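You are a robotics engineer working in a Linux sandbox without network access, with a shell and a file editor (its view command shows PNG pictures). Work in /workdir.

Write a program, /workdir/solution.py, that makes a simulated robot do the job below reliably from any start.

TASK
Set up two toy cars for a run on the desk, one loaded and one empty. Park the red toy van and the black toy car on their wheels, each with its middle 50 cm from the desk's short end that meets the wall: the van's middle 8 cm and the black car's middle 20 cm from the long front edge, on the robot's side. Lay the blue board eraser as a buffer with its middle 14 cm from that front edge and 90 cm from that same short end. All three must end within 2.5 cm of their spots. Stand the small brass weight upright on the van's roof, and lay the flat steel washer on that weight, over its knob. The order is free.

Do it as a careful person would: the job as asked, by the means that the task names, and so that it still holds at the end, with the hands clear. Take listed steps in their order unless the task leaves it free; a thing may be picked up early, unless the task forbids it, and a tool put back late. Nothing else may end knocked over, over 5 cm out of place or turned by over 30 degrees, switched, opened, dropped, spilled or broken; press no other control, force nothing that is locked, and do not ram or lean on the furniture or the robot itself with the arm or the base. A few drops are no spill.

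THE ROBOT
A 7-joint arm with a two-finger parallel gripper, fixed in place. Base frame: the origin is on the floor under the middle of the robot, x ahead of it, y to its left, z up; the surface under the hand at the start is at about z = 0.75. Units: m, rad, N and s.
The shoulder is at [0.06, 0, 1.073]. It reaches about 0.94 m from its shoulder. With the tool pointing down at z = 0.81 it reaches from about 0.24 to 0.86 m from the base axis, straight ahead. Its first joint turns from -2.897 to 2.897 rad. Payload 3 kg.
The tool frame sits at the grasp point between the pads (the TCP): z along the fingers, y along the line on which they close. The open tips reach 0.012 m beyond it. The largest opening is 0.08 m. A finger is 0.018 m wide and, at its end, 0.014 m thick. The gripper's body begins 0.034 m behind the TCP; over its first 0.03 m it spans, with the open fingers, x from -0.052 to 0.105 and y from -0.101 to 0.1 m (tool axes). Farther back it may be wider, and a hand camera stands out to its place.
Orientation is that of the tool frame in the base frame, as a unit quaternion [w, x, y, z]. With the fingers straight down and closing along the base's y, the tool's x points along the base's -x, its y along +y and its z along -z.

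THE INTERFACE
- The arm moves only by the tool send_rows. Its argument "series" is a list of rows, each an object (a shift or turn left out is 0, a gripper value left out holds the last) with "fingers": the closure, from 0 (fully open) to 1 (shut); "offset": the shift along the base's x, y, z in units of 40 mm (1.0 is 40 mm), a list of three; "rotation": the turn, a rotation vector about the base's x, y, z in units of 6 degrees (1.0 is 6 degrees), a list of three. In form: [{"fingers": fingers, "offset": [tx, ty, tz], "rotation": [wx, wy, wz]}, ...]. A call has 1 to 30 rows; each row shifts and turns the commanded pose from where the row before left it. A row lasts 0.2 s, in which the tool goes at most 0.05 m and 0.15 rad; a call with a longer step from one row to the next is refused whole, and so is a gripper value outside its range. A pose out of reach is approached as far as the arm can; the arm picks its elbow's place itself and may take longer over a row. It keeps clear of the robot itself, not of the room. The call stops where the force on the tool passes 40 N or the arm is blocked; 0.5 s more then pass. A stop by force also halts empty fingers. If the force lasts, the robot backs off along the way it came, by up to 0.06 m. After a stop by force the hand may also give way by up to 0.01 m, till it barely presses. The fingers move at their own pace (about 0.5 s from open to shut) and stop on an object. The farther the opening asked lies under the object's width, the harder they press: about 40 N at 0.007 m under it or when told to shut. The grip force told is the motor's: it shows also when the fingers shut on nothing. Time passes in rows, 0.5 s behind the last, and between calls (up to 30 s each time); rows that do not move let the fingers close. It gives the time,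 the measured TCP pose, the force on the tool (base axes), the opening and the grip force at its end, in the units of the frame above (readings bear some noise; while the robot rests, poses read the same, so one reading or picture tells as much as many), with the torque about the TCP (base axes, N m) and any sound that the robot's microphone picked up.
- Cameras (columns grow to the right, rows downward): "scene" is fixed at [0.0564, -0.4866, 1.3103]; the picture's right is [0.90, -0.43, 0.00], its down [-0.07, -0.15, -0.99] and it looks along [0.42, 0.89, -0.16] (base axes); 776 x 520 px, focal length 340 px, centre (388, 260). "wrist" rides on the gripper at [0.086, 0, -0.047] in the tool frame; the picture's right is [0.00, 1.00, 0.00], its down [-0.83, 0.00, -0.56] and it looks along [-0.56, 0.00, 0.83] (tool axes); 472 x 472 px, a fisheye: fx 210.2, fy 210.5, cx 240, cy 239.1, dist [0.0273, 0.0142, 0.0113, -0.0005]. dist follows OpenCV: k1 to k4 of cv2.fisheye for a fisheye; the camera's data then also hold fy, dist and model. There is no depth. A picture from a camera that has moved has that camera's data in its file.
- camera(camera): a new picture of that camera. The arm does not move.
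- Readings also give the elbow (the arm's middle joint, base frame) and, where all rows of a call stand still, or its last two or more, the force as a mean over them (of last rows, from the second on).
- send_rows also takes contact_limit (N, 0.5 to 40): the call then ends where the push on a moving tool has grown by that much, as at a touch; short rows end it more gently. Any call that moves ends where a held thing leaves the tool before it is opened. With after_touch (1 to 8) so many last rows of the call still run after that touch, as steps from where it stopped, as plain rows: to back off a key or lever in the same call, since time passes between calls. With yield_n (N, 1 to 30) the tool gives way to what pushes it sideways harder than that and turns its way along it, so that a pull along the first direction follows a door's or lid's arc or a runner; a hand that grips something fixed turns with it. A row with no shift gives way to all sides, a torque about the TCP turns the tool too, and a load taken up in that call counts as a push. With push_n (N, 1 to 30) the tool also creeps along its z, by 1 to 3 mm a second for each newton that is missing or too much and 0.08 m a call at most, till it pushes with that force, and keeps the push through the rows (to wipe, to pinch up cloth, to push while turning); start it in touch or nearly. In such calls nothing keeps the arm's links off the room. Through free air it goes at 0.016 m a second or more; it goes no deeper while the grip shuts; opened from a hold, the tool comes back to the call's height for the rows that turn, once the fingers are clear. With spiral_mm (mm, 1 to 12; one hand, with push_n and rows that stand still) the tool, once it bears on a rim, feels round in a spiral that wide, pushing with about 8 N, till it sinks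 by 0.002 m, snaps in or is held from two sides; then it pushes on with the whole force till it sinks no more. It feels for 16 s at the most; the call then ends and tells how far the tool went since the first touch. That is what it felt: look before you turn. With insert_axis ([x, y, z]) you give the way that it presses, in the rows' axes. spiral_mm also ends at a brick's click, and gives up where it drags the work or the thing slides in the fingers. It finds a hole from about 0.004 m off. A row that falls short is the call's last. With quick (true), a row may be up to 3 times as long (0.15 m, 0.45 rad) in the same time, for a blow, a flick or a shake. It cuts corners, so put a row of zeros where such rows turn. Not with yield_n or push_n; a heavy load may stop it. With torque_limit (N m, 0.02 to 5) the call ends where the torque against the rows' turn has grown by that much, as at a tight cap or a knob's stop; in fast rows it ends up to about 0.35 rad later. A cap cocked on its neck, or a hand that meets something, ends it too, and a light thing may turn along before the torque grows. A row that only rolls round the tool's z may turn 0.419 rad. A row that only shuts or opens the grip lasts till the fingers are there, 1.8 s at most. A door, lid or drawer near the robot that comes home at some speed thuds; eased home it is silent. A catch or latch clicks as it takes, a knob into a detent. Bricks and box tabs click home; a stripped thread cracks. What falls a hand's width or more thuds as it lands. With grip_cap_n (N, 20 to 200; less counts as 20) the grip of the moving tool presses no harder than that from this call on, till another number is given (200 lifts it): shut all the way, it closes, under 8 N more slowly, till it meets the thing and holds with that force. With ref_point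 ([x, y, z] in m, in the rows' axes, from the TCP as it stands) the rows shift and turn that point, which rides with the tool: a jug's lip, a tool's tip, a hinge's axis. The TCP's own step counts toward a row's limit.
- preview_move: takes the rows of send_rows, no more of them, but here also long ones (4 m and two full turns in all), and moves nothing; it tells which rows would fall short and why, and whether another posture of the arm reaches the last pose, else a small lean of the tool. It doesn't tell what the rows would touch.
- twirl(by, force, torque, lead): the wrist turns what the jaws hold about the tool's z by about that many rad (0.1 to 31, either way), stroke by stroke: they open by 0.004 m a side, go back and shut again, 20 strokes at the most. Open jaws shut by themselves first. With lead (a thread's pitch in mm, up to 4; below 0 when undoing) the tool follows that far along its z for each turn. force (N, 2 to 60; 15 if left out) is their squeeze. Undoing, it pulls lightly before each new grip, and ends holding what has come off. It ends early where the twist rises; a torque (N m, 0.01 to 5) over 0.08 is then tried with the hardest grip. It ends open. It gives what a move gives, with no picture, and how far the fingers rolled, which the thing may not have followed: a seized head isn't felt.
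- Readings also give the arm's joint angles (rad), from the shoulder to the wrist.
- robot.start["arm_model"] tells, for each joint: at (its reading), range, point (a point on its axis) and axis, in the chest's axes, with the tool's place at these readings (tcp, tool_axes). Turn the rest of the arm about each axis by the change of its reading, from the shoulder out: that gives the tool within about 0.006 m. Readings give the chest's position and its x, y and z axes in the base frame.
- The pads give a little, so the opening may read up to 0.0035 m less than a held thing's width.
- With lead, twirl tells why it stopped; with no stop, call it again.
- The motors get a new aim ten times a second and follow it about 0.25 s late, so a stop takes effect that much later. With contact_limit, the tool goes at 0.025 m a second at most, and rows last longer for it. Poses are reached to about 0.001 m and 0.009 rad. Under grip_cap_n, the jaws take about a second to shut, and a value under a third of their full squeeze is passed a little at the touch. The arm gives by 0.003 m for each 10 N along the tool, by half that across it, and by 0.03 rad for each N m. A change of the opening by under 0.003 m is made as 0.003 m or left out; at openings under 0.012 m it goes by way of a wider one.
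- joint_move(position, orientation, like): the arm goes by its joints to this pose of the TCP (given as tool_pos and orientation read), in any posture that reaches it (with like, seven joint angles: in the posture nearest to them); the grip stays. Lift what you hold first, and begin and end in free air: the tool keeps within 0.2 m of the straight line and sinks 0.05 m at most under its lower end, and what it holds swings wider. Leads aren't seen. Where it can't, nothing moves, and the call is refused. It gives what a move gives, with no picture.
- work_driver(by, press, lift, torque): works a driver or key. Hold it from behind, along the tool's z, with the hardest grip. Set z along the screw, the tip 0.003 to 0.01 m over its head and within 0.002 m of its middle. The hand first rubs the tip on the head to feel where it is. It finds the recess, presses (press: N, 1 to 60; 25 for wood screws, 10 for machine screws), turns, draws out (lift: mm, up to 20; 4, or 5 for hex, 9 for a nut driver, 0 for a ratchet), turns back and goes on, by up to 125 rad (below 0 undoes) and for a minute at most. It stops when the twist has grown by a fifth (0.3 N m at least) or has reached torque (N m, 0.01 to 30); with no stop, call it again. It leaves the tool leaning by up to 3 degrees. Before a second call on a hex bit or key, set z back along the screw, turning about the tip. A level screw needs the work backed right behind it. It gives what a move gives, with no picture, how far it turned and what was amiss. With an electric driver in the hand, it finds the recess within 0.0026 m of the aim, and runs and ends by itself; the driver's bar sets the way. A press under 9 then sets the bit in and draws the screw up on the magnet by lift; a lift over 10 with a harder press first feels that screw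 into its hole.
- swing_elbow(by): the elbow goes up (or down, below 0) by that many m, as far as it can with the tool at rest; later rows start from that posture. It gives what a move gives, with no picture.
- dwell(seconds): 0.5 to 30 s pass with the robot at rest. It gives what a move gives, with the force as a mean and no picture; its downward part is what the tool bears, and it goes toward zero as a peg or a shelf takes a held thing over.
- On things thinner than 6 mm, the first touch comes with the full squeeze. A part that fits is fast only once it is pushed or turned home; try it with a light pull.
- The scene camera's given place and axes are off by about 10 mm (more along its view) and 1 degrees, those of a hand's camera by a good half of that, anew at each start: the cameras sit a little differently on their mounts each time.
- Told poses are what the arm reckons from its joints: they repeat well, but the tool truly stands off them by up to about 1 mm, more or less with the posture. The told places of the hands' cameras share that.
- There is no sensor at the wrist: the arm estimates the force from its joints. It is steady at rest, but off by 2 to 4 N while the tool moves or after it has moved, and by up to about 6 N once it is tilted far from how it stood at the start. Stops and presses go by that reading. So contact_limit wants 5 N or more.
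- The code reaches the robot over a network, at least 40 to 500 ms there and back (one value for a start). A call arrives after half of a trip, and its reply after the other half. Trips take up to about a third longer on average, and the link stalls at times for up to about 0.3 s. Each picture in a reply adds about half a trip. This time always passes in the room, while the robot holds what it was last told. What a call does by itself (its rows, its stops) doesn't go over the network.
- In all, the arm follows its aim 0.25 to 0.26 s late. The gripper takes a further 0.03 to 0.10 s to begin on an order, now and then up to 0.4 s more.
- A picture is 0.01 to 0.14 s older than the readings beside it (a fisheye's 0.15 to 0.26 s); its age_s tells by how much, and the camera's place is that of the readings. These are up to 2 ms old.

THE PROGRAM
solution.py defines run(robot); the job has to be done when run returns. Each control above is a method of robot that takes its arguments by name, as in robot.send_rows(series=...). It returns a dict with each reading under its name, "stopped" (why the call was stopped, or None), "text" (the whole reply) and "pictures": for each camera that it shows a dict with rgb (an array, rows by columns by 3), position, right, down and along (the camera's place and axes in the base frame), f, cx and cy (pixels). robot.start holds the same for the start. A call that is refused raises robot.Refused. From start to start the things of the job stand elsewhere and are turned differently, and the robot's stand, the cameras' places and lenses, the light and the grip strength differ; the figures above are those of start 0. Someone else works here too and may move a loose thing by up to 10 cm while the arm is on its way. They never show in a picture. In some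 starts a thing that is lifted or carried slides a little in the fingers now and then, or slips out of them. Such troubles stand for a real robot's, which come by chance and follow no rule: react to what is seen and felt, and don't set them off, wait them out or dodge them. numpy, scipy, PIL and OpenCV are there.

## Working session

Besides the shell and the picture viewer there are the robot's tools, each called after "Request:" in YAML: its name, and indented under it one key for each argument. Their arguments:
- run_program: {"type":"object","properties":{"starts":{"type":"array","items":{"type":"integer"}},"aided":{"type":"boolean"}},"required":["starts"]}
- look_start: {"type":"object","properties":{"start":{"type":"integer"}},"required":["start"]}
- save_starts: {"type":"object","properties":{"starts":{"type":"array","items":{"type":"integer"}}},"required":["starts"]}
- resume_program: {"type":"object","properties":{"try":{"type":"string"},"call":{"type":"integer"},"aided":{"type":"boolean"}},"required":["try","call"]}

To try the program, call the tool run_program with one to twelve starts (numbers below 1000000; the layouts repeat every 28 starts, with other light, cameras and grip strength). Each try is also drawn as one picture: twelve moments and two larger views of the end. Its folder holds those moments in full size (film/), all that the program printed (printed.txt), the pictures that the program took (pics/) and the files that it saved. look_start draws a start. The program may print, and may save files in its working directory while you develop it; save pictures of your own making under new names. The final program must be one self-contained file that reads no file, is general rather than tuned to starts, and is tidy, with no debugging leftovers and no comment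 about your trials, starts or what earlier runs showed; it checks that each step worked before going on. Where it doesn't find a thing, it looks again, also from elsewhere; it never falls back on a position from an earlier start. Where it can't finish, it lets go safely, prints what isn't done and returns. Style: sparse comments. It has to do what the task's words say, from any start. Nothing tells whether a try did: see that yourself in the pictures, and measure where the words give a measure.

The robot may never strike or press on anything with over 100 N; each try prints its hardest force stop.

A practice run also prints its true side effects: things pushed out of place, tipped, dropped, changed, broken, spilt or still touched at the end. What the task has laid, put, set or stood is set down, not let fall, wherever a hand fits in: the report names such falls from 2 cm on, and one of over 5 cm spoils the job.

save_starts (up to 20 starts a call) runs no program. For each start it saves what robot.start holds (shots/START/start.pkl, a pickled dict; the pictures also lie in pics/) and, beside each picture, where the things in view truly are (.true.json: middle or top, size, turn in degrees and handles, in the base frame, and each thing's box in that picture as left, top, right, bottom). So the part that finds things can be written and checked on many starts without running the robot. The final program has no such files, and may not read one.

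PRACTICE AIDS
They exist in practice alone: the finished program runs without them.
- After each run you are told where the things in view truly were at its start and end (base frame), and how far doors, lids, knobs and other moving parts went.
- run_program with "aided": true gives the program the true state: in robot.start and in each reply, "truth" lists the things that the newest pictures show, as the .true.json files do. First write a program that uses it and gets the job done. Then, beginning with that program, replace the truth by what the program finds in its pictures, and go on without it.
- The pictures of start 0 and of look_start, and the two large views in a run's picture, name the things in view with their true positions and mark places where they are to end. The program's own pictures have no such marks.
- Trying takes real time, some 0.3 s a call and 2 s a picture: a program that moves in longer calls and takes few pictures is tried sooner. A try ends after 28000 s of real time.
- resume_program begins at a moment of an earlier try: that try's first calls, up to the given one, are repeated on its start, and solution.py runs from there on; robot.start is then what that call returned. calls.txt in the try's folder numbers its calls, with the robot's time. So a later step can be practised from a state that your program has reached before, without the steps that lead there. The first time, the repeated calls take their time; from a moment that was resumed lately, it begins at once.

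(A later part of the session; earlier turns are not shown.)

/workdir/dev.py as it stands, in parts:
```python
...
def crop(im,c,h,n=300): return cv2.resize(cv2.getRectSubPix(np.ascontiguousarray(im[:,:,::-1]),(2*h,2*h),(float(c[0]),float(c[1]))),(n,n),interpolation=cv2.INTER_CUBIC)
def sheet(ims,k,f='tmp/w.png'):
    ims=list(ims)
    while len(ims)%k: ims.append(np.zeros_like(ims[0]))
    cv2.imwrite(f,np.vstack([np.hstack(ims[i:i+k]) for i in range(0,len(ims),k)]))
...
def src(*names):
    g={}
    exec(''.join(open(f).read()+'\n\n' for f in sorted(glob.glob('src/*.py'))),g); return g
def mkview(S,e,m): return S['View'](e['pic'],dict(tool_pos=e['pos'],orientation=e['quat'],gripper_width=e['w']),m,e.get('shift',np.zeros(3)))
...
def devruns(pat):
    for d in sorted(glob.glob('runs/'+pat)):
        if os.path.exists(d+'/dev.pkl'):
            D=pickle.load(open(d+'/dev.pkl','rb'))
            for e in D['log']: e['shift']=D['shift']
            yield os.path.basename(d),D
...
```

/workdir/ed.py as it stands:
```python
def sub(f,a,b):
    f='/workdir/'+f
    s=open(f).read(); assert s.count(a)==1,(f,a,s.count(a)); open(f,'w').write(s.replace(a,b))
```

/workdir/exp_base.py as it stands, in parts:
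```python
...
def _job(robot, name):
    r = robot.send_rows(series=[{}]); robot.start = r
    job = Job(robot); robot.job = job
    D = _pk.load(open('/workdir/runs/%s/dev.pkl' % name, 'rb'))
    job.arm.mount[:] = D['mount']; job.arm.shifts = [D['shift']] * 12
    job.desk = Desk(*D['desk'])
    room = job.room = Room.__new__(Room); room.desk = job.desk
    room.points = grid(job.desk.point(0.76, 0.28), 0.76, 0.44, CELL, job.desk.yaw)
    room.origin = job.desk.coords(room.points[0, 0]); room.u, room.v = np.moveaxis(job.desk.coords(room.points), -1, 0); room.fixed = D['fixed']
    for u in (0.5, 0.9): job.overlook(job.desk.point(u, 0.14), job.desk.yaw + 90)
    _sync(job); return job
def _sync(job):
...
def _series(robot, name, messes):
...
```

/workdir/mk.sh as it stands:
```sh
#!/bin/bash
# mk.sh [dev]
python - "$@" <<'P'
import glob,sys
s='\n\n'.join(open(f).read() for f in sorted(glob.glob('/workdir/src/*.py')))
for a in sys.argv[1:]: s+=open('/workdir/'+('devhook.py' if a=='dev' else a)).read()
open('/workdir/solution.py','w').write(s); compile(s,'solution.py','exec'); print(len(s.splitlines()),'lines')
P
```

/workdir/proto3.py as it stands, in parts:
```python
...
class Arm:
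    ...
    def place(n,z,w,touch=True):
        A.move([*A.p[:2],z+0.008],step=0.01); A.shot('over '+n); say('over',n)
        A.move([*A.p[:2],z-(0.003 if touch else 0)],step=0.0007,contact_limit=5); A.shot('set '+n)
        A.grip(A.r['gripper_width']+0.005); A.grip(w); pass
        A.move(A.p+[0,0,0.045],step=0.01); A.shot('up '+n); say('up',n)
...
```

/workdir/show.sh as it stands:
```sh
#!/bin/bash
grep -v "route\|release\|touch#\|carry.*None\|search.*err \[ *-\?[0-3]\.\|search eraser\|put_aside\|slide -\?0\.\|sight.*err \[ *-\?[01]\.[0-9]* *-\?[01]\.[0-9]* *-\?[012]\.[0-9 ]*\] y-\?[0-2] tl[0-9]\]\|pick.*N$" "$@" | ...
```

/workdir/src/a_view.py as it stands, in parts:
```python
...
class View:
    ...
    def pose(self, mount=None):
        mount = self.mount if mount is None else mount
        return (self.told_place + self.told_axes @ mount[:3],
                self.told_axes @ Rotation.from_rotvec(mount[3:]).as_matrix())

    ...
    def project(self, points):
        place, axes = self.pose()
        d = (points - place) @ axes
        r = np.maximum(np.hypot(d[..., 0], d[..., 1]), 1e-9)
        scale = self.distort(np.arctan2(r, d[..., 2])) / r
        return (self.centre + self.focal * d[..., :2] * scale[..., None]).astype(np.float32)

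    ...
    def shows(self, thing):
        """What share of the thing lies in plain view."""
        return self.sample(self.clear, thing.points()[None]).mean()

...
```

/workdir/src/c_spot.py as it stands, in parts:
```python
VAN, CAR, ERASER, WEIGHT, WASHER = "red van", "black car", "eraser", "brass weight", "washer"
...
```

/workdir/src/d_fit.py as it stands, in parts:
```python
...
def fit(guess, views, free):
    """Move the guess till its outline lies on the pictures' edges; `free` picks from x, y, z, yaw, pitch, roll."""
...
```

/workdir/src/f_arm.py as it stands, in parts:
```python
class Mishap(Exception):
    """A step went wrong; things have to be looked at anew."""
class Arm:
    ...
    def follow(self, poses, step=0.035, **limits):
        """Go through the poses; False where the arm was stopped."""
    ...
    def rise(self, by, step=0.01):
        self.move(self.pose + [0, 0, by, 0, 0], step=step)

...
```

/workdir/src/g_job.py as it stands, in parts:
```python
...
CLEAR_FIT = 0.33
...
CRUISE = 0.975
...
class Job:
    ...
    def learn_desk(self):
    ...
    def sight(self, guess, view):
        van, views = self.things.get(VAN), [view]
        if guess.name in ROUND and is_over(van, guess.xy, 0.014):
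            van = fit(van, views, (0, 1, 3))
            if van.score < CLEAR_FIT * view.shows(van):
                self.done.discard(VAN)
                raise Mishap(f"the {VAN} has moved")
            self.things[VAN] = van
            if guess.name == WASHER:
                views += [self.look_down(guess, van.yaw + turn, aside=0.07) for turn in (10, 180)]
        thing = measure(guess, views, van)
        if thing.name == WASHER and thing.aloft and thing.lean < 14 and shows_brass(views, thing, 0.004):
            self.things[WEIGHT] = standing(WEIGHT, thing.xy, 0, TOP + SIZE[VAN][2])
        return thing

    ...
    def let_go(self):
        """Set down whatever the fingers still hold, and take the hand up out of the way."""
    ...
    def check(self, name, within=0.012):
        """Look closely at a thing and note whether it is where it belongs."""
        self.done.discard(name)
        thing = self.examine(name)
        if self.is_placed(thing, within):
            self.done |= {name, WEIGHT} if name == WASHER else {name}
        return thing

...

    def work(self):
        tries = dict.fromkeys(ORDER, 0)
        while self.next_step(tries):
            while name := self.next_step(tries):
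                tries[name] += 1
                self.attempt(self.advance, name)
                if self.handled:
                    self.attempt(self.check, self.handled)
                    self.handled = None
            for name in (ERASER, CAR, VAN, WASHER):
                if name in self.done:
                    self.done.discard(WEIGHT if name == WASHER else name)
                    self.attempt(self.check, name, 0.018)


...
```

```bash
cd /workdir && python - <<'P'
from ed import sub
sub('src/g_job.py','''            van = fit(van, views, (0, 1, 3))
            if van.score < CLEAR_FIT * view.shows(van):
                self.done.discard(VAN)
                raise Mishap(f"the {VAN} has moved")
            self.things[VAN] = van
''','''            van = fit(van, views, (0, 1, 3))
            van = self.things[VAN] = van if van.score > CLEAR_FIT * view.shows(van) else self.check(VAN)
''')
sub('src/g_job.py','''    job = Job(robot)
    try:
        job.learn_desk()
        job.work()
    except Exception as trouble:
        print(f"Stopped: {trouble}")
    job.let_go()
    job.arm.follow([np.r_[job.arm.place[:2], CRUISE, job.arm.pose[3:]]], 0.025)
    left''','''    job = Job(robot)
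    for stage in (job.work, job.withdraw):
        try:
            stage()
        except Exception as trouble:
            print(f"Stopped: {trouble}")
    left''')
sub('src/g_job.py','''    def work(self):
        tries =''','''    def withdraw(self):
        self.let_go()
        self.arm.rise(CRUISE - self.arm.place[2], 0.025)

    def work(self):
        if not self.room:
            self.learn_desk()
        tries =''')
P
cat > exp_1.py <<'E'
def run(robot):
    _series(robot, '013_start5', [(m_drop, WASHER, 0.014), (m_drop, WASHER, 0.003), (m_drop, WEIGHT, 0.006), (m_drop, WEIGHT, 0.010), (m_drop, WEIGHT, 0.016), (m_lie,)])
E
./mk.sh exp_base.py exp_1.py dev
```

```text
1426 lines
```

```bash
cd /workdir && python - <<'P'
from ed import sub
sub('src/g_job.py','''    for stage in (job.work, job.withdraw):
        try:
            stage()
        except Exception as trouble:
            print(f"Stopped: {trouble}")
    left''','''    try:
        job.learn_desk()
        job.work()
    except Exception as trouble:
        print(f"Stopped: {trouble}")
    job.let_go()
    job.arm.follow([np.r_[job.arm.place[:2], CRUISE, job.arm.pose[3:]]], 0.025)
    left''')
sub('src/g_job.py','''    def withdraw(self):
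        self.let_go()
        self.arm.rise(CRUISE - self.arm.place[2], 0.025)

    def work(self):
        if not self.room:
            self.learn_desk()
        tries =''','''    def work(self):
        tries =''')
P
./mk.sh
```

```text
1273 lines
```

Request:
run_program:
  starts: [29,47,50]

```text
start 29: the program ran to its end; ended at 647 s after 293 calls; force stops 0; side effects: none; picture: runs/021_start29/film.png
truly, at the start (base frame, m): red toy van middle [0.559, 0.163, 0.764], turned 45.0 degrees; oak desk middle [0.787, 0.384, 0.375], turned 45.0 degrees; black toy car middle [0.827, 0.353, 0.762], turned -17.0 degrees; board eraser middle [0.39, 0.348, 0.764], turned 45.0 degrees; twenty gram weight middle [0.585, 0.378, 0.758], turned -83.0 degrees; washer middle [0.58, 0.106, 0.751], turned -51.0 degrees
truly, at the end (base frame, m): red toy van middle [0.283, 0.467, 0.764], turned -45.0 degrees; oak desk middle [0.787, 0.384, 0.375], turned 45.0 degrees; black toy car middle [0.369, 0.55, 0.762], turned -45.0 degrees; board eraser middle [0.607, 0.223, 0.764], turned 44.0 degrees; twenty gram weight middle [0.274, 0.476, 0.782], turned -83.0 degrees; washer middle [0.273, 0.477, 0.785], turned -55.0 degrees; microphone head middle [0.575, 0.511, 0.87], turned to -0.0 degrees (shut 0.0, open 35.0); kit leaflet middle [0.478, 0.633, 0.751], its own corners [[0.489, 0.543, 0.75], [0.567, 0.614, 0.751], [0.468, 0.724, 0.75], [0.39, 0.653, 0.75]], 100% lying open; desk microphone middle [0.575, 0.511, 0.8], turned 45.0 degrees; phone home key middle [0.468, 0.751, 0.761], slid to -0.0 (shut 0.0, open 0.002); open bead bag middle [0.335, 0.853, 0.759]; top right desk drawer middle [0.508, 0.444, 0.614], slid to 0.0 (shut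 0.0, open 0.4); pen middle [0.524, 0.781, 0.765], turned 48.0 degrees
truly, parts that move: microphone mute key slides from 0 (shut) to 2 (open) mm: -0 at the start, -0 to -0 on the way, -0 at the end; microphone head turns from 0 (shut) to 35 (open) degrees: -0 at the start, -0 to -0 on the way, -0 at the end; phone home key slides from 0 (shut) to 2 (open) mm: -0 at the start, -0 to -0 on the way, -0 at the end; top left desk drawer slides from 0 (shut) to 400 (open) mm: 0 at the start, 0 to 0 on the way, 0 at the end; monitor screen turns from 0 (shut) to 15 (open) degrees: -0 at the start, -0 to -0 on the way, -0 at the end; top right desk drawer slides from 0 (shut) to 400 (open) mm: 0 at the start, 0 to 0 on the way, 0 at the end; red van front left wheel turns from 0 (shut) to 360 (open) degrees: 0 at the start, 0 to 54.9 on the way, 54.5 at the end; red van rear left wheel turns from 0 (shut) to 360 (open) degrees: 0 at the start, -22 to 0 on the way, -22 at the end
black car: it slipped from the fingers
washer: it slipped from the fingers
Done.

start 47: the program ran to its end; ended at 474 s after 234 calls; force stops 0; side effects: none; picture: runs/021_start47/film.png
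truly, at the start (base frame, m): red toy van middle [0.605, 0.247, 0.764], turned 45.0 degrees; oak desk middle [0.717, 0.384, 0.375], turned 45.0 degrees; black toy car middle [0.757, 0.353, 0.762], turned -17.0 degrees; board eraser middle [0.38, 0.405, 0.764], turned 45.0 degrees; twenty gram weight middle [0.244, 0.367, 0.758], turned 106.0 degrees; washer middle [0.648, 0.049, 0.751], turned 32.0 degrees; soft measuring tape middle [0.776, -0.062, 0.757], its own corners [[0.75, -0.083, 0.751], [0.978, -0.266, 0.75], [0.991, -0.257, 0.75], [0.75, -0.083, 0.767]], 57% lying open; portable drive middle [0.671, 0.335, 0.761], turned 124.0 degrees; blue car front right wheel middle [0.619, 0.395, 0.756], turned to 2.1 degrees (shut 0.0, open 360.0); blue toy car middle [0.614, 0.42, 0.762], turned -56.0 degrees; blue car rear right wheel middle [0.593, 0.433, 0.756], turned to 2.1 degrees (shut 0.0, open 360.0)
truly, at the end (base frame, m): red toy van middle [0.212, 0.468, 0.764], turned -45.0 degrees; oak desk middle [0.717, 0.384, 0.375], turned 45.0 degrees; black toy car middle [0.297, 0.55, 0.762], turned -45.0 degrees; board eraser middle [0.536, 0.225, 0.764], turned 45.0 degrees; twenty gram weight middle [0.201, 0.476, 0.782], turned 107.0 degrees; washer middle [0.199, 0.474, 0.784], turned -2.0 degrees; microphone mute key middle [0.504, 0.511, 0.925], slid to -0.0 (shut 0.0, open 0.002); microphone head middle [0.504, 0.511, 0.87], turned to -0.0 degrees (shut 0.0, open 35.0); kit leaflet middle [0.407, 0.633, 0.751], its own corners [[0.418, 0.543, 0.75], [0.496, 0.614, 0.751], [0.397, 0.724, 0.75], [0.319, 0.653, 0.75]], 100% lying open; desk microphone middle [0.504, 0.511, 0.8], turned 45.0 degrees; phone home key middle [0.398, 0.751, 0.761],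 slid to -0.0 (shut 0.0, open 0.002); open bead bag middle [0.265, 0.853, 0.759]; top right desk drawer middle [0.437, 0.444, 0.614], slid to 0.0 (shut 0.0, open 0.4); pen middle [0.453, 0.781, 0.765], turned 48.0 degrees
truly, parts that move: blue car front right wheel turns from 0 (shut) to 360 (open) degrees: 2.1 at the start, 2.1 to 2.1 on the way, 2.1 at the end; blue car rear right wheel turns from 0 (shut) to 360 (open) degrees: 2.1 at the start, 2.1 to 2.1 on the way, 2.1 at the end; microphone mute key slides from 0 (shut) to 2 (open) mm: -0 at the start, -0 to -0 on the way, -0 at the end; microphone head turns from 0 (shut) to 35 (open) degrees: -0 at the start, -0 to -0 on the way, -0 at the end; top left desk drawer slides from 0 (shut) to 400 (open) mm: 0 at the start, 0 to 0 on the way, 0 at the end; phone home key slides from 0 (shut) to 2 (open) mm: -0 at the start, -0 to -0 on the way, -0 at the end; monitor screen turns from 0 (shut) to 15 (open) degrees: -0 at the start, -0 to -0 on the way, -0 at the end; top right desk drawer slides from 0 (shut) to 400 (open) mm: 0 at the start, 0 to 0 on the way, 0 at the end
eraser: the eraser has moved
Done.

start 50: the program ran to its end; ended at 568 s after 273 calls; force stops 0; side effects: none; picture: runs/021_start50/film.png
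truly, at the start (base frame, m): red toy van middle [0.53, 0.113, 0.764], turned 45.0 degrees; oak desk middle [0.752, 0.349, 0.375], turned 45.0 degrees; black toy car middle [0.792, 0.318, 0.762], turned -17.0 degrees; board eraser middle [0.431, 0.361, 0.764], turned 45.0 degrees; twenty gram weight middle [0.517, 0.313, 0.758], turned -86.0 degrees; washer middle [0.501, 0.233, 0.751], turned -120.0 degrees; microphone mute key middle [0.54, 0.476, 0.925], slid to -0.0 (shut 0.0, open 0.002); microphone head middle [0.54, 0.476, 0.87], turned to -0.0 degrees (shut 0.0, open 35.0)
truly, at the end (base frame, m): red toy van middle [0.246, 0.433, 0.764], turned -45.0 degrees; oak desk middle [0.752, 0.349, 0.375], turned 45.0 degrees; black toy car middle [0.334, 0.516, 0.762], turned -46.0 degrees; board eraser middle [0.571, 0.19, 0.764], turned 45.0 degrees; twenty gram weight middle [0.235, 0.439, 0.782], turned -87.0 degrees; washer middle [0.234, 0.438, 0.785], turned -76.0 degrees; black car front right wheel middle [0.343, 0.492, 0.756], turned to -539.0 degrees (shut 0.0, open 360.0); microphone mute key middle [0.54, 0.476, 0.925], slid to -0.0 (shut 0.0, open 0.002); microphone head middle [0.54, 0.476, 0.87], turned to -0.0 degrees (shut 0.0, open 35.0); kit leaflet middle [0.443, 0.598, 0.751], its own corners [[0.453, 0.508, 0.75], [0.531, 0.578, 0.751], [0.432, 0.688, 0.75], [0.354, 0.618, 0.75]], 100% lying open; desk microphone middle [0.54, 0.476, 0.8], turned 45.0 degrees; phone home key middle [0.433, 0.716, 0.761], slid to -0.0 (shut 0.0, open 0.002); open bead bag middle [0.3, 0.818, 0.759]; top right desk drawer middle [0.472, 0.408, 0.614], slid to 0.0 (shut 0.0, open 0.4); pen middle [0.489, 0.746, 0.765], turned 48.0 degrees
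truly, parts that move: microphone mute key slides from 0 (shut) to 2 (open) mm: -0 at the start, -0 to -0 on the way, -0 at the end; microphone head turns from 0 (shut) to 35 (open) degrees: -0 at the start, -0 to -0 on the way, -0 at the end; phone home key slides from 0 (shut) to 2 (open) mm: -0 at the start, -0 to -0 on the way, -0 at the end; top left desk drawer slides from 0 (shut) to 400 (open) mm: 0 at the start, 0 to 0 on the way, 0 at the end; top right desk drawer slides from 0 (shut) to 400 (open) mm: 0 at the start, 0 to 0 on the way, 0 at the end; red van front left wheel turns from 0 (shut) to 360 (open) degrees: 0 at the start, -12.2 to 5.9 on the way, -12.2 at the end; red van rear left wheel turns from 0 (shut) to 360 (open) degrees: 0 at the start, -12 to 0 on the way, -12 at the end; monitor power key slides from 0 (shut) to 2 (open) mm: -0 at the start, -0 to -0 on the way, -0 at the end
black car: it slipped from the fingers
washer: it slipped from the fingers
Done.
```

View /workdir/runs/021_start47/film.png

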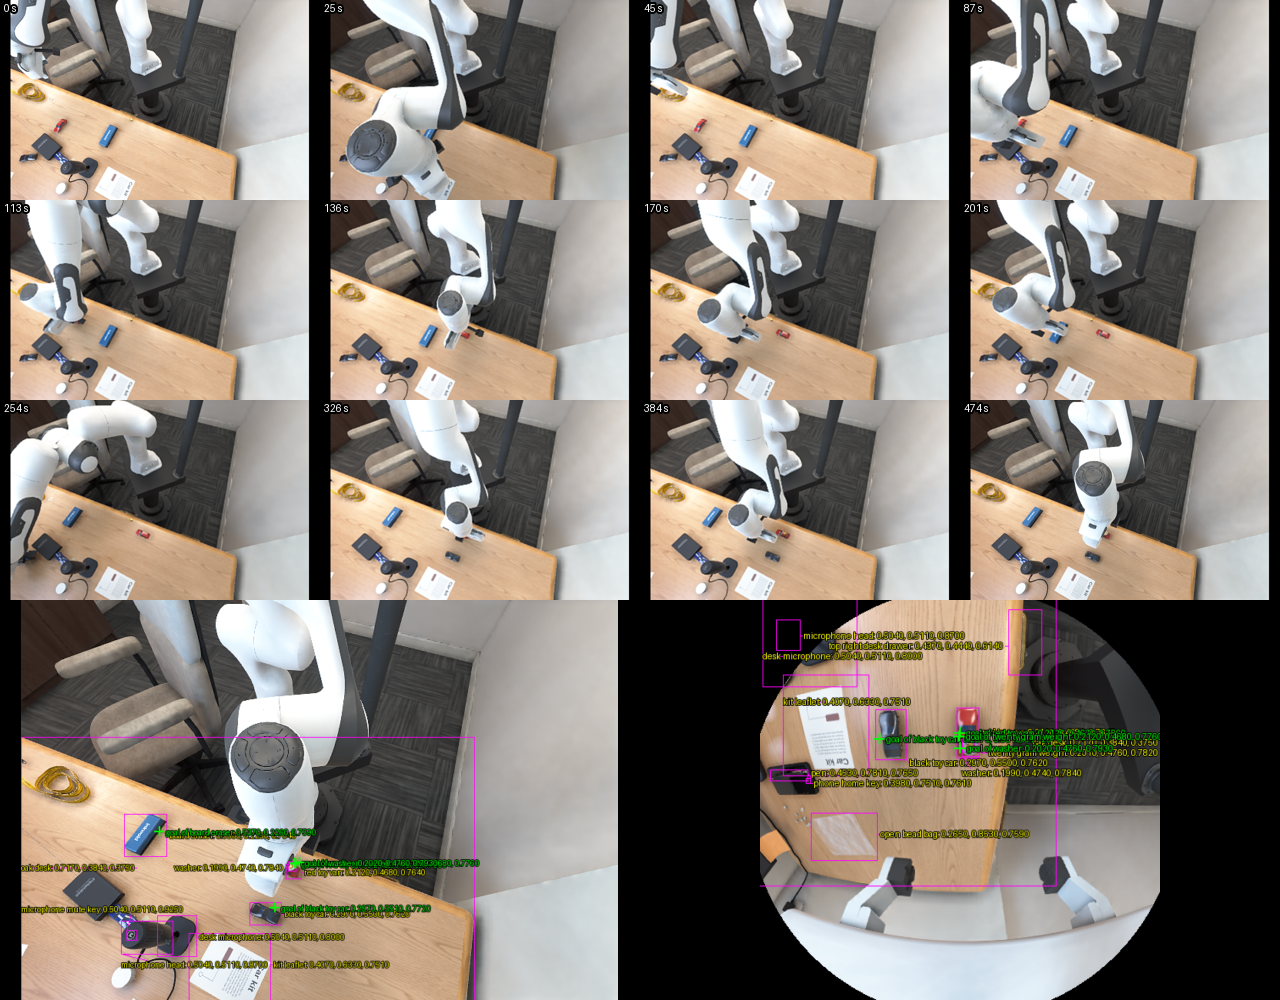

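```bash
cd /workdir && cp solution.py good_021.py && ls runs/021_start47 runs/021_start47/film && cat runs/021_start47/printed.txt | head
```

```text
runs/021_start47:
calls.txt
film
film.png
pics
printed.txt
solution.py

runs/021_start47/film:
00_0s.png
01_25s.png
02_45s.png
03_87s.png
04_113s.png
05_136s.png
06_170s.png
07_201s.png
08_254s.png
09_326s.png
10_384s.png
11_474s.png
eraser: the eraser has moved
Done.
```

```bash
cd /workdir && ./mk.sh exp_base.py exp_1.py dev
```

```text
1422 lines
```

Request:
resume_program:
  try: "013_start5"
  call: 301
  aided: true

```text
start 5: the program ran to its end; ended at 2367 s after 879 calls; force stops 0; side effects: none; picture: runs/022_start5/film.png
truly, at the start (base frame, m): red toy van middle [0.643, 0.223, 0.764], turned 45.0 degrees; oak desk middle [0.752, 0.349, 0.375], turned 45.0 degrees; black toy car middle [0.792, 0.318, 0.762], turned -17.0 degrees; board eraser middle [0.383, 0.423, 0.764], turned 45.0 degrees; twenty gram weight middle [0.523, 0.393, 0.758], turned -150.0 degrees; washer middle [0.647, 0.005, 0.751], turned -27.0 degrees; microphone mute key middle [0.54, 0.476, 0.925], slid to -0.0 (shut 0.0, open 0.002); microphone head middle [0.54, 0.476, 0.87], turned to -0.0 degrees (shut 0.0, open 35.0); desk microphone middle [0.54, 0.476, 0.8], turned 45.0 degrees; kit leaflet middle [0.443, 0.598, 0.751], its own corners [[0.453, 0.508, 0.75], [0.531, 0.578, 0.751], [0.432, 0.688, 0.75], [0.354, 0.618, 0.75]], 100% lying open; blue toy car middle [0.649, 0.384, 0.762], turned -56.0 degrees; white bottle cap middle [0.654, 0.513, 0.76], turned 45.0 degrees; microphone cord middle [0.617, 0.61, 0.781]; phone home key middle [0.433, 0.716, 0.761], slid to -0.0 (shut 0.0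, open 0.002); top right desk drawer middle [0.472, 0.408, 0.614], slid to 0.0 (shut 0.0, open 0.4); paper scrap middle [0.663, 0.592, 0.751], its own corners [[0.644, 0.561, 0.751], [0.698, 0.586, 0.751], [0.681, 0.622, 0.751], [0.627, 0.597, 0.75]], 100% lying open
truly, at the end (base frame, m): red toy van middle [0.245, 0.435, 0.764], turned -46.0 degrees; oak desk middle [0.752, 0.349, 0.375], turned 45.0 degrees; black toy car middle [0.336, 0.516, 0.762], turned -45.0 degrees; board eraser middle [0.572, 0.189, 0.764], turned 44.0 degrees; twenty gram weight middle [0.234, 0.443, 0.782], turned 86.0 degrees; washer middle [0.248, 0.515, 0.762], turned 45.0 degrees; microphone head middle [0.54, 0.476, 0.87], turned to -0.0 degrees (shut 0.0, open 35.0); kit leaflet middle [0.443, 0.598, 0.751], its own corners [[0.453, 0.508, 0.75], [0.531, 0.578, 0.751], [0.432, 0.688, 0.75], [0.354, 0.618, 0.75]], 100% lying open; red van front left wheel middle [0.269, 0.425, 0.756], turned to -3958.2 degrees (shut 0.0, open 360.0); desk microphone middle [0.54, 0.476, 0.8], turned 45.0 degrees; microphone cord middle [0.617, 0.61, 0.781]; pen middle [0.489, 0.746, 0.765], turned 48.0 degrees; white bottle cap middle [0.654, 0.513, 0.76], turned 45.0 degrees; mobile phone middle [0.48, 0.762, 0.755], turned 45.0 degrees; blue toy car middle [0.649, 0.384, 0.762], turned -56.0 degrees; paper scrap middle [0.663, 0.592, 0.751], its own corners [[0.644, 0.561, 0.751], [0.698, 0.586, 0.751], [0.681, 0.622, 0.751], [0.627, 0.597, 0.75]], 100% lying open
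truly, parts that move: microphone mute key slides from 0 (shut) to 2 (open) mm: -0 at the start, -0 to -0 on the way, -0 at the end; microphone head turns from 0 (shut) to 35 (open) degrees: -0 at the start, -0 to -0 on the way, -0 at the end; phone home key slides from 0 (shut) to 2 (open) mm: -0 at the start, -0 to -0 on the way, -0 at the end; top right desk drawer slides from 0 (shut) to 400 (open) mm: 0 at the start, 0 to 0 on the way, 0 at the end; black car rear right wheel turns from 0 (shut) to 360 (open) degrees: -276.1 at the start, -276.1 to -276.1 on the way, -276.1 at the end; black car front right wheel turns from 0 (shut) to 360 (open) degrees: -137.1 at the start, -137.1 to -137.1 on the way, -137.1 at the end; red van front left wheel turns from 0 (shut) to 360 (open) degrees: -3921.3 at the start, -3959.5 to -3921.3 on the way, -3958.2 at the end; top left desk drawer slides from 0 (shut) to 400 (open) mm: 0 at the start, 0 to 0 on the way, 0 at the end
washer was not found / washer: the washer was not found / washer: the washer was not found / washer: the washer was not found / washer: the washer was not found / washer: the washer was not found / washer: the washer was not found / washer: the washer was not found / washer: the washer was not found t2366 calls 879 pics 203 cpu 101
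```

```bash
cd /workdir && ./show.sh runs/022_start5/out.txt | head -70
```

```text
  ## START red(0.500 0.081 z14 t0) era(0.900 0.139 z14 t0) bla(0.502 0.203 z12 t0) bra(0.486 0.079 z32 t6) was(0.485 0.078 z35 t7) t796
  ## MESS m_drop ['washer', 0.014] red(0.498 0.081 z14 t0) era(0.900 0.139 z14 t0) bla(0.502 0.203 z12 t0) bra(0.486 0.079 z32 t6) was(0.475 0.139 z1 t0) t905
  ## FIXED red(0.498 0.081 z14 t0) era(0.900 0.139 z14 t0) bla(0.502 0.203 z12 t0) bra(0.486 0.079 z32 t6) was(0.485 0.077 z35 t9) t1047
  ## MESS m_drop ['washer', 0.003] red(0.495 0.081 z14 t0) era(0.900 0.139 z14 t0) bla(0.502 0.203 z12 t0) bra(0.483 0.079 z32 t6) was(0.494 0.050 z1 t180) t1159
  #240-240 t1168 p50 sight washer -> washer(0.2208 0.4142 0.7512 y0 l0 s0.50)[err [-1.2  0.2  0.2] y-0 tl180]
  #251-251 t1184 p53 sight washer -> washer(0.2211 0.4139 0.7512 y0 l0 s0.49)[err [-0.9 -0.1  0.2] y-0 tl180]
  #275-279 t1237 p57 sight washer -> washer(0.2323 0.4424 0.7858 y0 l10 s0.52)[err [-0.7  0.4  0.8] y-0 tl171]
  #297-302 t1294 p63 sight washer -> washer(0.2325 0.4424 0.7863 y0 l10 s0.51)[err [-0.5  0.4  1.3] y-0 tl171]
  ## FIXED red(0.495 0.081 z14 t0) era(0.900 0.139 z14 t0) bla(0.502 0.203 z12 t0) bra(0.483 0.079 z32 t6) was(0.482 0.077 z35 t171) t1310
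  #312-317 t1328 p67 sight washer -> washer(0.2324 0.4423 0.7863 y0 l10 s0.53)[err [-0.6  0.3  1.3] y-0 tl171]
  #334-334 t1374 p68 sight washer -> washer(0.2329 0.5457 0.7512 y0 l0 s0.48)[err [-0.1  0.7 -0.8] y-0 tl177]
  #354-354 t1414 p70 sight brass weight -> brass weight(0.2838 0.4813 0.7583 y0 l0 s0.69)[err [ 49.8  38.3 -23.7] y0 tl6]
  #356-356 t1417 p71 sight brass weight -> brass weight(0.2839 0.4815 0.7583 y0 l0 s0.70)[err [ 49.9  38.5 -23.7] y0 tl6]
  ## MESS m_drop ['brass weight', 0.006] red(0.494 0.081 z14 t0) era(0.900 0.139 z14 t0) bla(0.502 0.203 z12 t0) bra(0.482 0.079 z32 t6) was(0.409 0.150 z2 t177) t1453
  #382-382 t1459 p74 search brass weight -> brass weight(0.2511 0.4757 0.7583 y-45 l0 s0.81)[err [ 17.1  32.7 -23.7] y0 tl6]
  #384-384 t1461 p75 sight brass weight -> brass weight(0.2511 0.4758 0.7580 y31 l90 s0.47)[err [ 17.1  32.8 -24. ] y0 tl6]
  #391-391 t1473 p77 sight brass weight -> brass weight(0.2513 0.4754 0.7580 y31 l90 s0.47)[err [ 17.3  32.4 -24. ] y0 tl6]
  #408-408 t1503 p79 sight brass weight -> brass weight(0.2607 0.4886 0.7580 y44 l90 s0.48)[err [ 26.7  45.6 -24. ] y-0 tl6]
  #415-415 t1518 p81 sight brass weight -> brass weight(0.2612 0.4876 0.7580 y45 l90 s0.42)[err [ 27.2  44.6 -24. ] y-0 tl6]
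  #435-435 t1562 p83 sight brass weight -> brass weight(0.1670 0.5118 0.7583 y0 l0 s0.67)[err [-67.   68.8 -23.7] y0 tl6]
  #443-443 t1575 p85 sight brass weight -> brass weight(0.1667 0.5121 0.7583 y0 l0 s0.66)[err [-67.3  69.1 -23.7] y0 tl6]
  #470-470 t1622 p89 sight washer -> washer(0.2326 0.5455 0.7512 y0 l0 s0.51)[err [-0.4  0.5 -0.8] y-0 tl177]
  #491-496 t1674 p93 sight washer -> washer(0.2341 0.4467 0.7880 y0 l32 s0.54)[err [ 0.1 -0.3 -0. ] y-0 tl148]
  #499-504 t1698 p96 sight washer -> washer(0.2337 0.4469 0.7884 y0 l30 s0.54)[err [-0.3 -0.1  0.4] y-0 tl148]
washer: it slipped from the fingers
      stop#515 stopped in row 7: the held thing left the tool; the commanded pose is now the measured one [0.2482, 0.5156, 0.8256] [0.4, 1.9, -1.4] 0.0
  #519-519 t1740 p97 search washer -> None
  #519-519 t1740 p97 sight washer -> washer(0.2533 0.5082 0.7512 y0 l0 s0.09)[err [  5.3  -6.8 -10.8] y-0 tl90]
  #526-526 t1756 p99 search washer -> None
  #566-566 t1818 p110 search washer -> None
  #519-566 find washer RAISED Mishap('the washer was not found')
washer: the washer was not found
  #605-605 t1887 p122 search washer -> None
  #571-605 find washer RAISED Mishap('the washer was not found')
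washer: the washer was not found
  #641-641 t1949 p133 search washer -> None
  #607-641 find washer RAISED Mishap('the washer was not found')
washer: the washer was not found
  #678-678 t2012 p144 search washer -> None
  #643-678 find washer RAISED Mishap('the washer was not found')
washer: the washer was not found
  #715-715 t2074 p155 search washer -> None
  #680-715 find washer RAISED Mishap('the washer was not found')
washer: the washer was not found
  #751-751 t2136 p166 search washer -> None
  #717-751 find washer RAISED Mishap('the washer was not found')
washer: the washer was not found
  #787-787 t2197 p177 search washer -> None
  #753-787 find washer RAISED Mishap('the washer was not found')
washer: the washer was not found
  #824-824 t2260 p188 search washer -> None
  #789-824 find washer RAISED Mishap('the washer was not found')
washer: the washer was not found
  #861-861 t2322 p199 search washer -> None
  #826-861 find washer RAISED Mishap('the washer was not found')
washer: the washer was not found
  ## LEFT {'washer'} red(0.495 0.081 z14 t0) era(0.900 0.139 z14 t0) bla(0.502 0.203 z12 t0) bra(0.482 0.079 z32 t6) was(0.441 0.140 z12 t90) t2366
```

```bash
cd /workdir && awk '/#443-443/,/#519-519/' runs/022_start5/out.txt | cut -c1-220; grep -h "slide" runs/01[3-9]*/out.txt runs/02*/out.txt | wc -l; grep -h "sight washer" runs/01[3-9]*/out.txt runs/02*/out.txt | grep "0.78[0-9]* y" | grep -v RAISED | sed 's/.*-> //' | awk '{print $3,$5,$NF}' | sort | uniq -c | sort -k3 | tail -70
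```

```text
  #443-443 t1575 p85 sight brass weight -> brass weight(0.1667 0.5121 0.7583 y0 l0 s0.66)[err [-67.3  69.1 -23.7] y0 tl6] |  w0.0800 
  #443-451 t1589 p86 pick brass weight -> [-0.      0.      0.0054] | [ 0.1672  0.5115  0.7637 44.5606 -0.2121] w0.0149 18N
      route (0.39 0.08 h12 y45) (0.40 0.10 h12 y45) (0.43 0.12 h12 y45) (0.45 0.13 h12 y45) (0.47 0.12 h24 y45) (0.48 0.10 h29 y45) (0.48 0.08 h29 y44) maxlift 29 n8
  #451-453 t1597 p86 carry brass weight -> None | [ 0.2359  0.4448  0.7928 44.6669 -0.1495] w0.0149 18N
      touch#455 ['set_down'] z37.2 [-1.1, 2.3, 0.8]
  #455-459 t1607 p86 release brass weight -> None | [ 0.2358  0.4434  0.8189 44.1559 -0.2554] w0.0800 
  #462-462 t1610 p87 sight brass weight -> brass weight(0.2340 0.4442 0.7823 y0 l0 s0.79)[err [-0.   1.2  0.3] y0 tl6] |  w0.0800 
  #470-470 t1622 p89 sight washer -> washer(0.2326 0.5455 0.7512 y0 l0 s0.51)[err [-0.4  0.5 -0.8] y-0 tl177] |  w0.0800 
      touch#475 ['pick'] z12.1 [-0.9, 0.8, -0.6]
  #470-477 t1639 p89 pick washer -> [ 0.0002 -0.      0.0109] | [ 0.2325  0.5459  0.7621 44.9223  0.1059] w0.0229 18N
      route (0.41 0.15 h12 y45) (0.42 0.14 h12 y45) (0.44 0.13 h12 y45) (0.46 0.13 h18 y45) (0.48 0.12 h41 y45) (0.48 0.09 h47 y45) (0.48 0.08 h47 y45) maxlift 47 n9
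  #477-479 t1646 p89 carry washer -> None | [ 0.234   0.4448  0.8087 44.4113 -0.    ] w0.0229 18N
      slide -0.8 mid [ 0.2 -0.  10.9] [-0.1  0.1 10.7]
      touch#484 ['crown_weight'] z51.6 [-0.9, 2.8, 1.4]
  #484-488 t1659 p90 release washer -> None | [ 0.2342  0.4453  0.8191 44.9224 -0.    ] w0.0800 
  #491-496 t1674 p93 sight washer -> washer(0.2341 0.4467 0.7880 y0 l32 s0.54)[err [ 0.1 -0.3 -0. ] y-0 tl148] |  w0.0800 
  #499-504 t1698 p96 sight washer -> washer(0.2337 0.4469 0.7884 y0 l30 s0.54)[err [-0.3 -0.1  0.4] y-0 tl148] |  w0.0800 
  #504-510 t1716 p96 pick washer -> [ 0.0001 -0.      0.0093] | [ 0.2335  0.447   0.7977 82.4577 -0.3341] w0.0225 18N
      route (0.48 0.08 h12 y82) (0.47 0.09 h12 y82) (0.46 0.10 h12 y77) (0.46 0.11 h12 y52) (0.45 0.11 h12 y37) (0.44 0.13 h12 y37) (0.44 0.14 h12 y45) maxlift 12 n0
  #510-512 t1722 p96 carry washer -> None | [ 0.2477  0.5159  0.8096 44.517   0.1252] w0.0225 18N
      touch#514 ['set_down'] z16.9 [-0.5, 3.4, 0.0]
  #510-514 put_aside washer RAISED Mishap('it slipped from the fingers')
washer: it slipped from the fingers
      stop#515 stopped in row 7: the held thing left the tool; the commanded pose is now the measured one [0.2482, 0.5156, 0.8256] [0.4, 1.9, -1.4] 0.0
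  #519-519 t1740 p97 search washer -> None |  w0.0798 
31
      1 0.7862 l11 w0.0800
      1 0.7859 l12 w0.0794
      1 0.7853 l12 w0.0796
      1 0.7857 l12 w0.0796
      1 0.7861 l12 w0.0798
      1 0.7873 l12 w0.0799
      1 0.7864 l12 w0.0800
      1 0.7856 l13 w0.0796
      1 0.7862 l2 w0.0799
      1 0.7861 l2 w0.0800
      1 0.7859 l3 w0.0796
      1 0.7861 l3 w0.0799
      1 0.7862 l3 w0.0799
      1 0.7856 l3 w0.0800
      1 0.7857 l3 w0.0800
      1 0.7858 l3 w0.0800
      1 0.7859 l3 w0.0800
      2 0.7861 l3 w0.0800
      1 0.7884 l30 w0.0800
      1 0.7880 l32 w0.0800
      1 0.7859 l4 w0.0795
      1 0.7862 l4 w0.0795
      1 0.7863 l4 w0.0796
      2 0.7857 l4 w0.0796
      2 0.7859 l4 w0.0796
      1 0.7855 l4 w0.0798
      1 0.7860 l4 w0.0799
      1 0.7856 l4 w0.0800
      1 0.7857 l4 w0.0800
      1 0.7858 l4 w0.0800
      2 0.7859 l4 w0.0800
      1 0.7857 l4 w0.0801
      1 0.7860 l4 w0.0801
      1 0.7857 l5 w0.0796
      2 0.7862 l5 w0.0798
      2 0.7857 l5 w0.0799
      1 0.7856 l5 w0.0800
      1 0.7857 l5 w0.0800
      1 0.7858 l5 w0.0800
      1 0.7863 l5 w0.0800
      1 0.7864 l5 w0.0800
      1 0.7855 l6 w0.0796
      1 0.7861 l6 w0.0799
      1 0.7852 l6 w0.0800
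      1 0.7854 l6 w0.0800
      1 0.7855 l6 w0.0800
      1 0.7856 l6 w0.0800
      1 0.7859 l6 w0.0800
      1 0.7863 l6 w0.0800
      1 0.7856 l6 w0.0801
      1 0.7858 l6 w0.0801
      1 0.7856 l7 w0.0796
      2 0.7857 l7 w0.0796
      1 0.7858 l7 w0.0799
      1 0.7852 l7 w0.0800
      1 0.7853 l7 w0.0800
      1 0.7865 l7 w0.0801
      1 0.7859 l8 w0.0796
      4 0.7860 l8 w0.0796
      1 0.7857 l8 w0.0799
      1 0.7858 l8 w0.0799
      1 0.7857 l8 w0.0800
      1 0.7858 l8 w0.0800
      1 0.7862 l8 w0.0800
      1 0.7859 l9 w0.0796
      1 0.7862 l9 w0.0796
      3 0.7860 l9 w0.0796
      1 0.7859 l9 w0.0799
      1 0.7858 l9 w0.0800
      1 0.7862 l9 w0.0800
```

```bash
cd /workdir && for f in runs/01[3-9]*/out.txt runs/02*/out.txt; do grep -A4 "      slide" $f | grep -v "^--" | awk -v f=$f '/ slide/{s=$0; t="none"} /touch.*crown/{t=$3" "$4" "$5" "$6} /release washer/{rel=$0} /sight washer/{if(s!=""){sub(/.*-> washer/,"",$0); sub(/ \| .*/,"",$0); print substr(f,6,11), s, "T:", t, $0; s=""}}'; done | sed 's/  */ /g' | cut -c1-200
```

```text
014_start12 slide -0.0 mid [ 0.1 -0. 11.1] [-0. -0.6 11.4] T: none (0.2744 0.4738 0.7858 y0 l9 s0.66)[err [ 0.4 -0.2 0.8] y-0 tl9]
014_start13 slide -0.5 mid [-0.7 0. 11.3] [-1.2 -0.2 11. ] T: none (0.2033 0.4034 0.7857 y0 l4 s0.65)[err [-0.7 0.4 0.7] y-0 tl6]
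014_start14 slide -1.0 mid [ 0.7 -0. 11.3] [ 0.1 0.3 11.8] T: none (0.2397 0.4400 0.7862 y0 l3 s0.63)[err [-0.3 -0. 1.2] y-0 tl5]
014_start15 slide -0.1 mid [ 0.6 -0. 11.4] [ 1. 0.1 11.9] T: none (0.2390 0.3673 0.7861 y0 l3 s0.63)[err [0. 0.3 1.1] y0 tl7]
014_start8/ slide -0.4 mid [ 0.1 0. 11.5] [ 0.6 -0.2 11.5] T: none (0.2038 0.4780 0.7855 y0 l6 s0.62)[err [-0.2 1. 0.5] y0 tl7]
014_start9/ slide -0.1 mid [ 0.3 0. 11.1] [-0.4 0. 10.7] T: none (0.2733 0.4742 0.7857 y0 l5 s0.60)[err [-0.7 0.2 0.7] y-0 tl6]
015_start18 slide 0.2 mid [-0.3 -0. 11. ] [-0.1 -0.4 11.4] T: none (0.1665 0.4389 0.7865 y0 l10 s0.63)[err [-0.5 0.9 1.5] y-0 tl8]
015_start20 slide 0.6 mid [-0. 0. 11.] [-0.2 0. 11. ] T: none (0.2383 0.5102 0.7865 y0 l10 s0.59)[err [0.3 0.2 1.5] y-0 tl8]
015_start21 slide 0.8 mid [ 0.1 -0. 11.5] [-0.4 -0.5 11.2] T: none (0.2376 0.4405 0.7858 y0 l6 s0.63)[err [-1.4 0.5 0.8] y0 tl7]
015_start23 slide 0.2 mid [ 0.2 -0. 11.1] [ 0.9 -0.2 10.6] T: none (0.2397 0.4425 0.7862 y0 l5 s0.63)[err [-0.3 0.5 1.2] y-0 tl6]
015_start26 slide 0.2 mid [-0.1 0. 11.6] [ 0.1 0.1 11.2] T: none (0.1678 0.4363 0.7860 y0 l8 s0.61)[err [-0.2 0.3 1. ] y0 tl7]
015_start27 slide -0.4 mid [ 0. -0. 12.] [-0.9 -1. 11.5] T: none (0.2043 0.4079 0.7858 y0 l5 s0.66)[err [-0.7 0.9 0.8] y-0 tl6]
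017_start11 slide 0.2 mid [ 0.2 0. 10.8] [ 1.6 -0.3 11. ] T: none (0.2729 0.4769 0.7871 y0 l11 s0.62)[err [-0.1 0.9 2.1] y0 tl8]
017_start17 slide -1.1 mid [-0.3 -0. 11.2] [-0.5 -0.2 11.3] T: none (0.2050 0.4738 0.7859 y0 l4 s0.60)[err [ 0. -0.2 0.9] y0 tl5]
017_start23 slide -0.8 mid [-0. -0. 11.8] [ 0.5 0.3 11.2] T: none (0.2364 0.4386 0.7859 y0 l12 s0.59)[err [-0.6 0.6 0.9] y-0 tl11]
018_start17 slide -1.0 mid [-0.2 0. 11.5] [-0.2 0.2 11.3] T: none (0.2036 0.4715 0.7857 y0 l12 s0.56)[err [-0.4 0.5 0.7] y0 tl11]
018_start17 slide -0.4 mid [ 3.2 -0. 12.1] [ 3.2 0.1 12.5] T: none (0.2024 0.4726 0.7859 y0 l9 s0.59)[err [-0.6 0.6 0.9] y-0 tl173]
018_start17 slide -0.6 mid [ 3.4 -0. 11.9] [ 3. 0.2 12.1] T: none (0.2024 0.4726 0.7856 y0 l6 s0.59)[err [-0.6 0.6 0.6] y-0 tl6]
018_start17 slide -0.6 mid [-0.3 -0. 11.2] [-0.6 0.5 11.1] T: none (0.2008 0.4750 0.7857 y0 l4 s0.58)[err [-0.2 0. 0.7] y-0 tl6]
018_start17 slide -0.5 mid [-0. -0. 11.3] [-0.3 0.3 11.8] T: none (0.2059 0.4772 0.7862 y0 l4 s0.59)[err [-0.1 0.2 1.2] y0 tl1]
019_start17 slide -0.4 mid [-0.3 0. 11.2] [ 0. 0.1 11.2] T: none (0.2025 0.4762 0.7855 y0 l6 s0.60)[err [-0.5 0.2 0.5] y0 tl7]
019_start17 slide -0.2 mid [-0.7 -0. 11.2] [-0.5 -0.7 11.4] T: none (0.1964 0.4834 0.7852 y0 l6 s0.59)[err [-0.6 0.4 1.2] y0 tl7]
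019_start17 slide -1.4 mid [ 3. 0. 11.3] [ 2.2 -0.2 11.5] T: none (0.2002 0.4791 0.7861 y0 l3 s0.61)[err [0.2 0.1 1.1] y0 tl4]
020_start5/ slide 0.5 mid [ 0.1 -0. 11. ] [ 0.1 -0.5 10.6] T: none (0.2374 0.4375 0.7864 y0 l5 s0.55)[err [-0.6 0.5 1.4] y0 tl174]
020_start5/ slide -0.1 mid [ 0.3 0. 11.1] [ 0.5 -0.4 10.8] T: none (0.2353 0.4381 0.7862 y0 l8 s0.55)[err [-0.7 0.1 1.2] y0 tl7]
020_start5/ slide -1.0 mid [ 0. -0. 11.] [-0.3 -0.1 11. ] T: none (0.2349 0.4384 0.7861 y0 l10 s0.56)[err [-1.1 -0.6 1.1] y0 tl173]
020_start5/ slide 0.3 mid [-0.5 -0. 11. ] [-0.5 0.5 11.4] T: none (0.2396 0.4372 0.7860 y0 l11 s0.53)[err [-0.4 0.2 1. ] y-0 tl10]
022_start5/ slide -0.5 mid [ 0.1 -0. 10.8] [-0.2 0.2 10.4] T: none (0.2342 0.4404 0.7859 y0 l11 s0.55)[err [-0.8 0.4 0.9] y0 tl9]
022_start5/ slide -0.6 mid [-6.5 -0. 10.9] [-6.4 -0.7 11.4] T: none (0.2323 0.4424 0.7858 y0 l10 s0.52)[err [-0.7 0.4 0.8] y-0 tl171]
022_start5/ slide -0.8 mid [ 0.2 -0. 10.9] [-0.1 0.1 10.7] T: z51.6 [-0.9, 2.8, 1.4] (0.2341 0.4467 0.7880 y0 l32 s0.54)[err [ 0.1 -0.3 -0. ] y-0 tl148]
```

```bash
cd /workdir && cat > tmp/v1.py <<'E'
import sys; sys.path.insert(0,'.')
from dev import *
S=src()
for r,D in devruns('022*'):
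    L=D['log']; ims=[]
    for i in (86,89,90,91,92,93,94,95,96):
        e=L[i]; v=mkview(S,e,D['mount'])
        c=v.project(np.array([0.234,0.444,0.786]) if i<96 else np.array([0.248,0.515,0.76]))
        im=crop(np.clip(v.rgb,0,255).astype(np.uint8),c,55,400); cv2.putText(im,'%d %s'%(i,e['tag'][-14:]),(5,20),0,0.6,(0,255,0),2); ims.append(im)
    sheet(ims,3)
E
python tmp/v1.py
```

```text
(no output)
```

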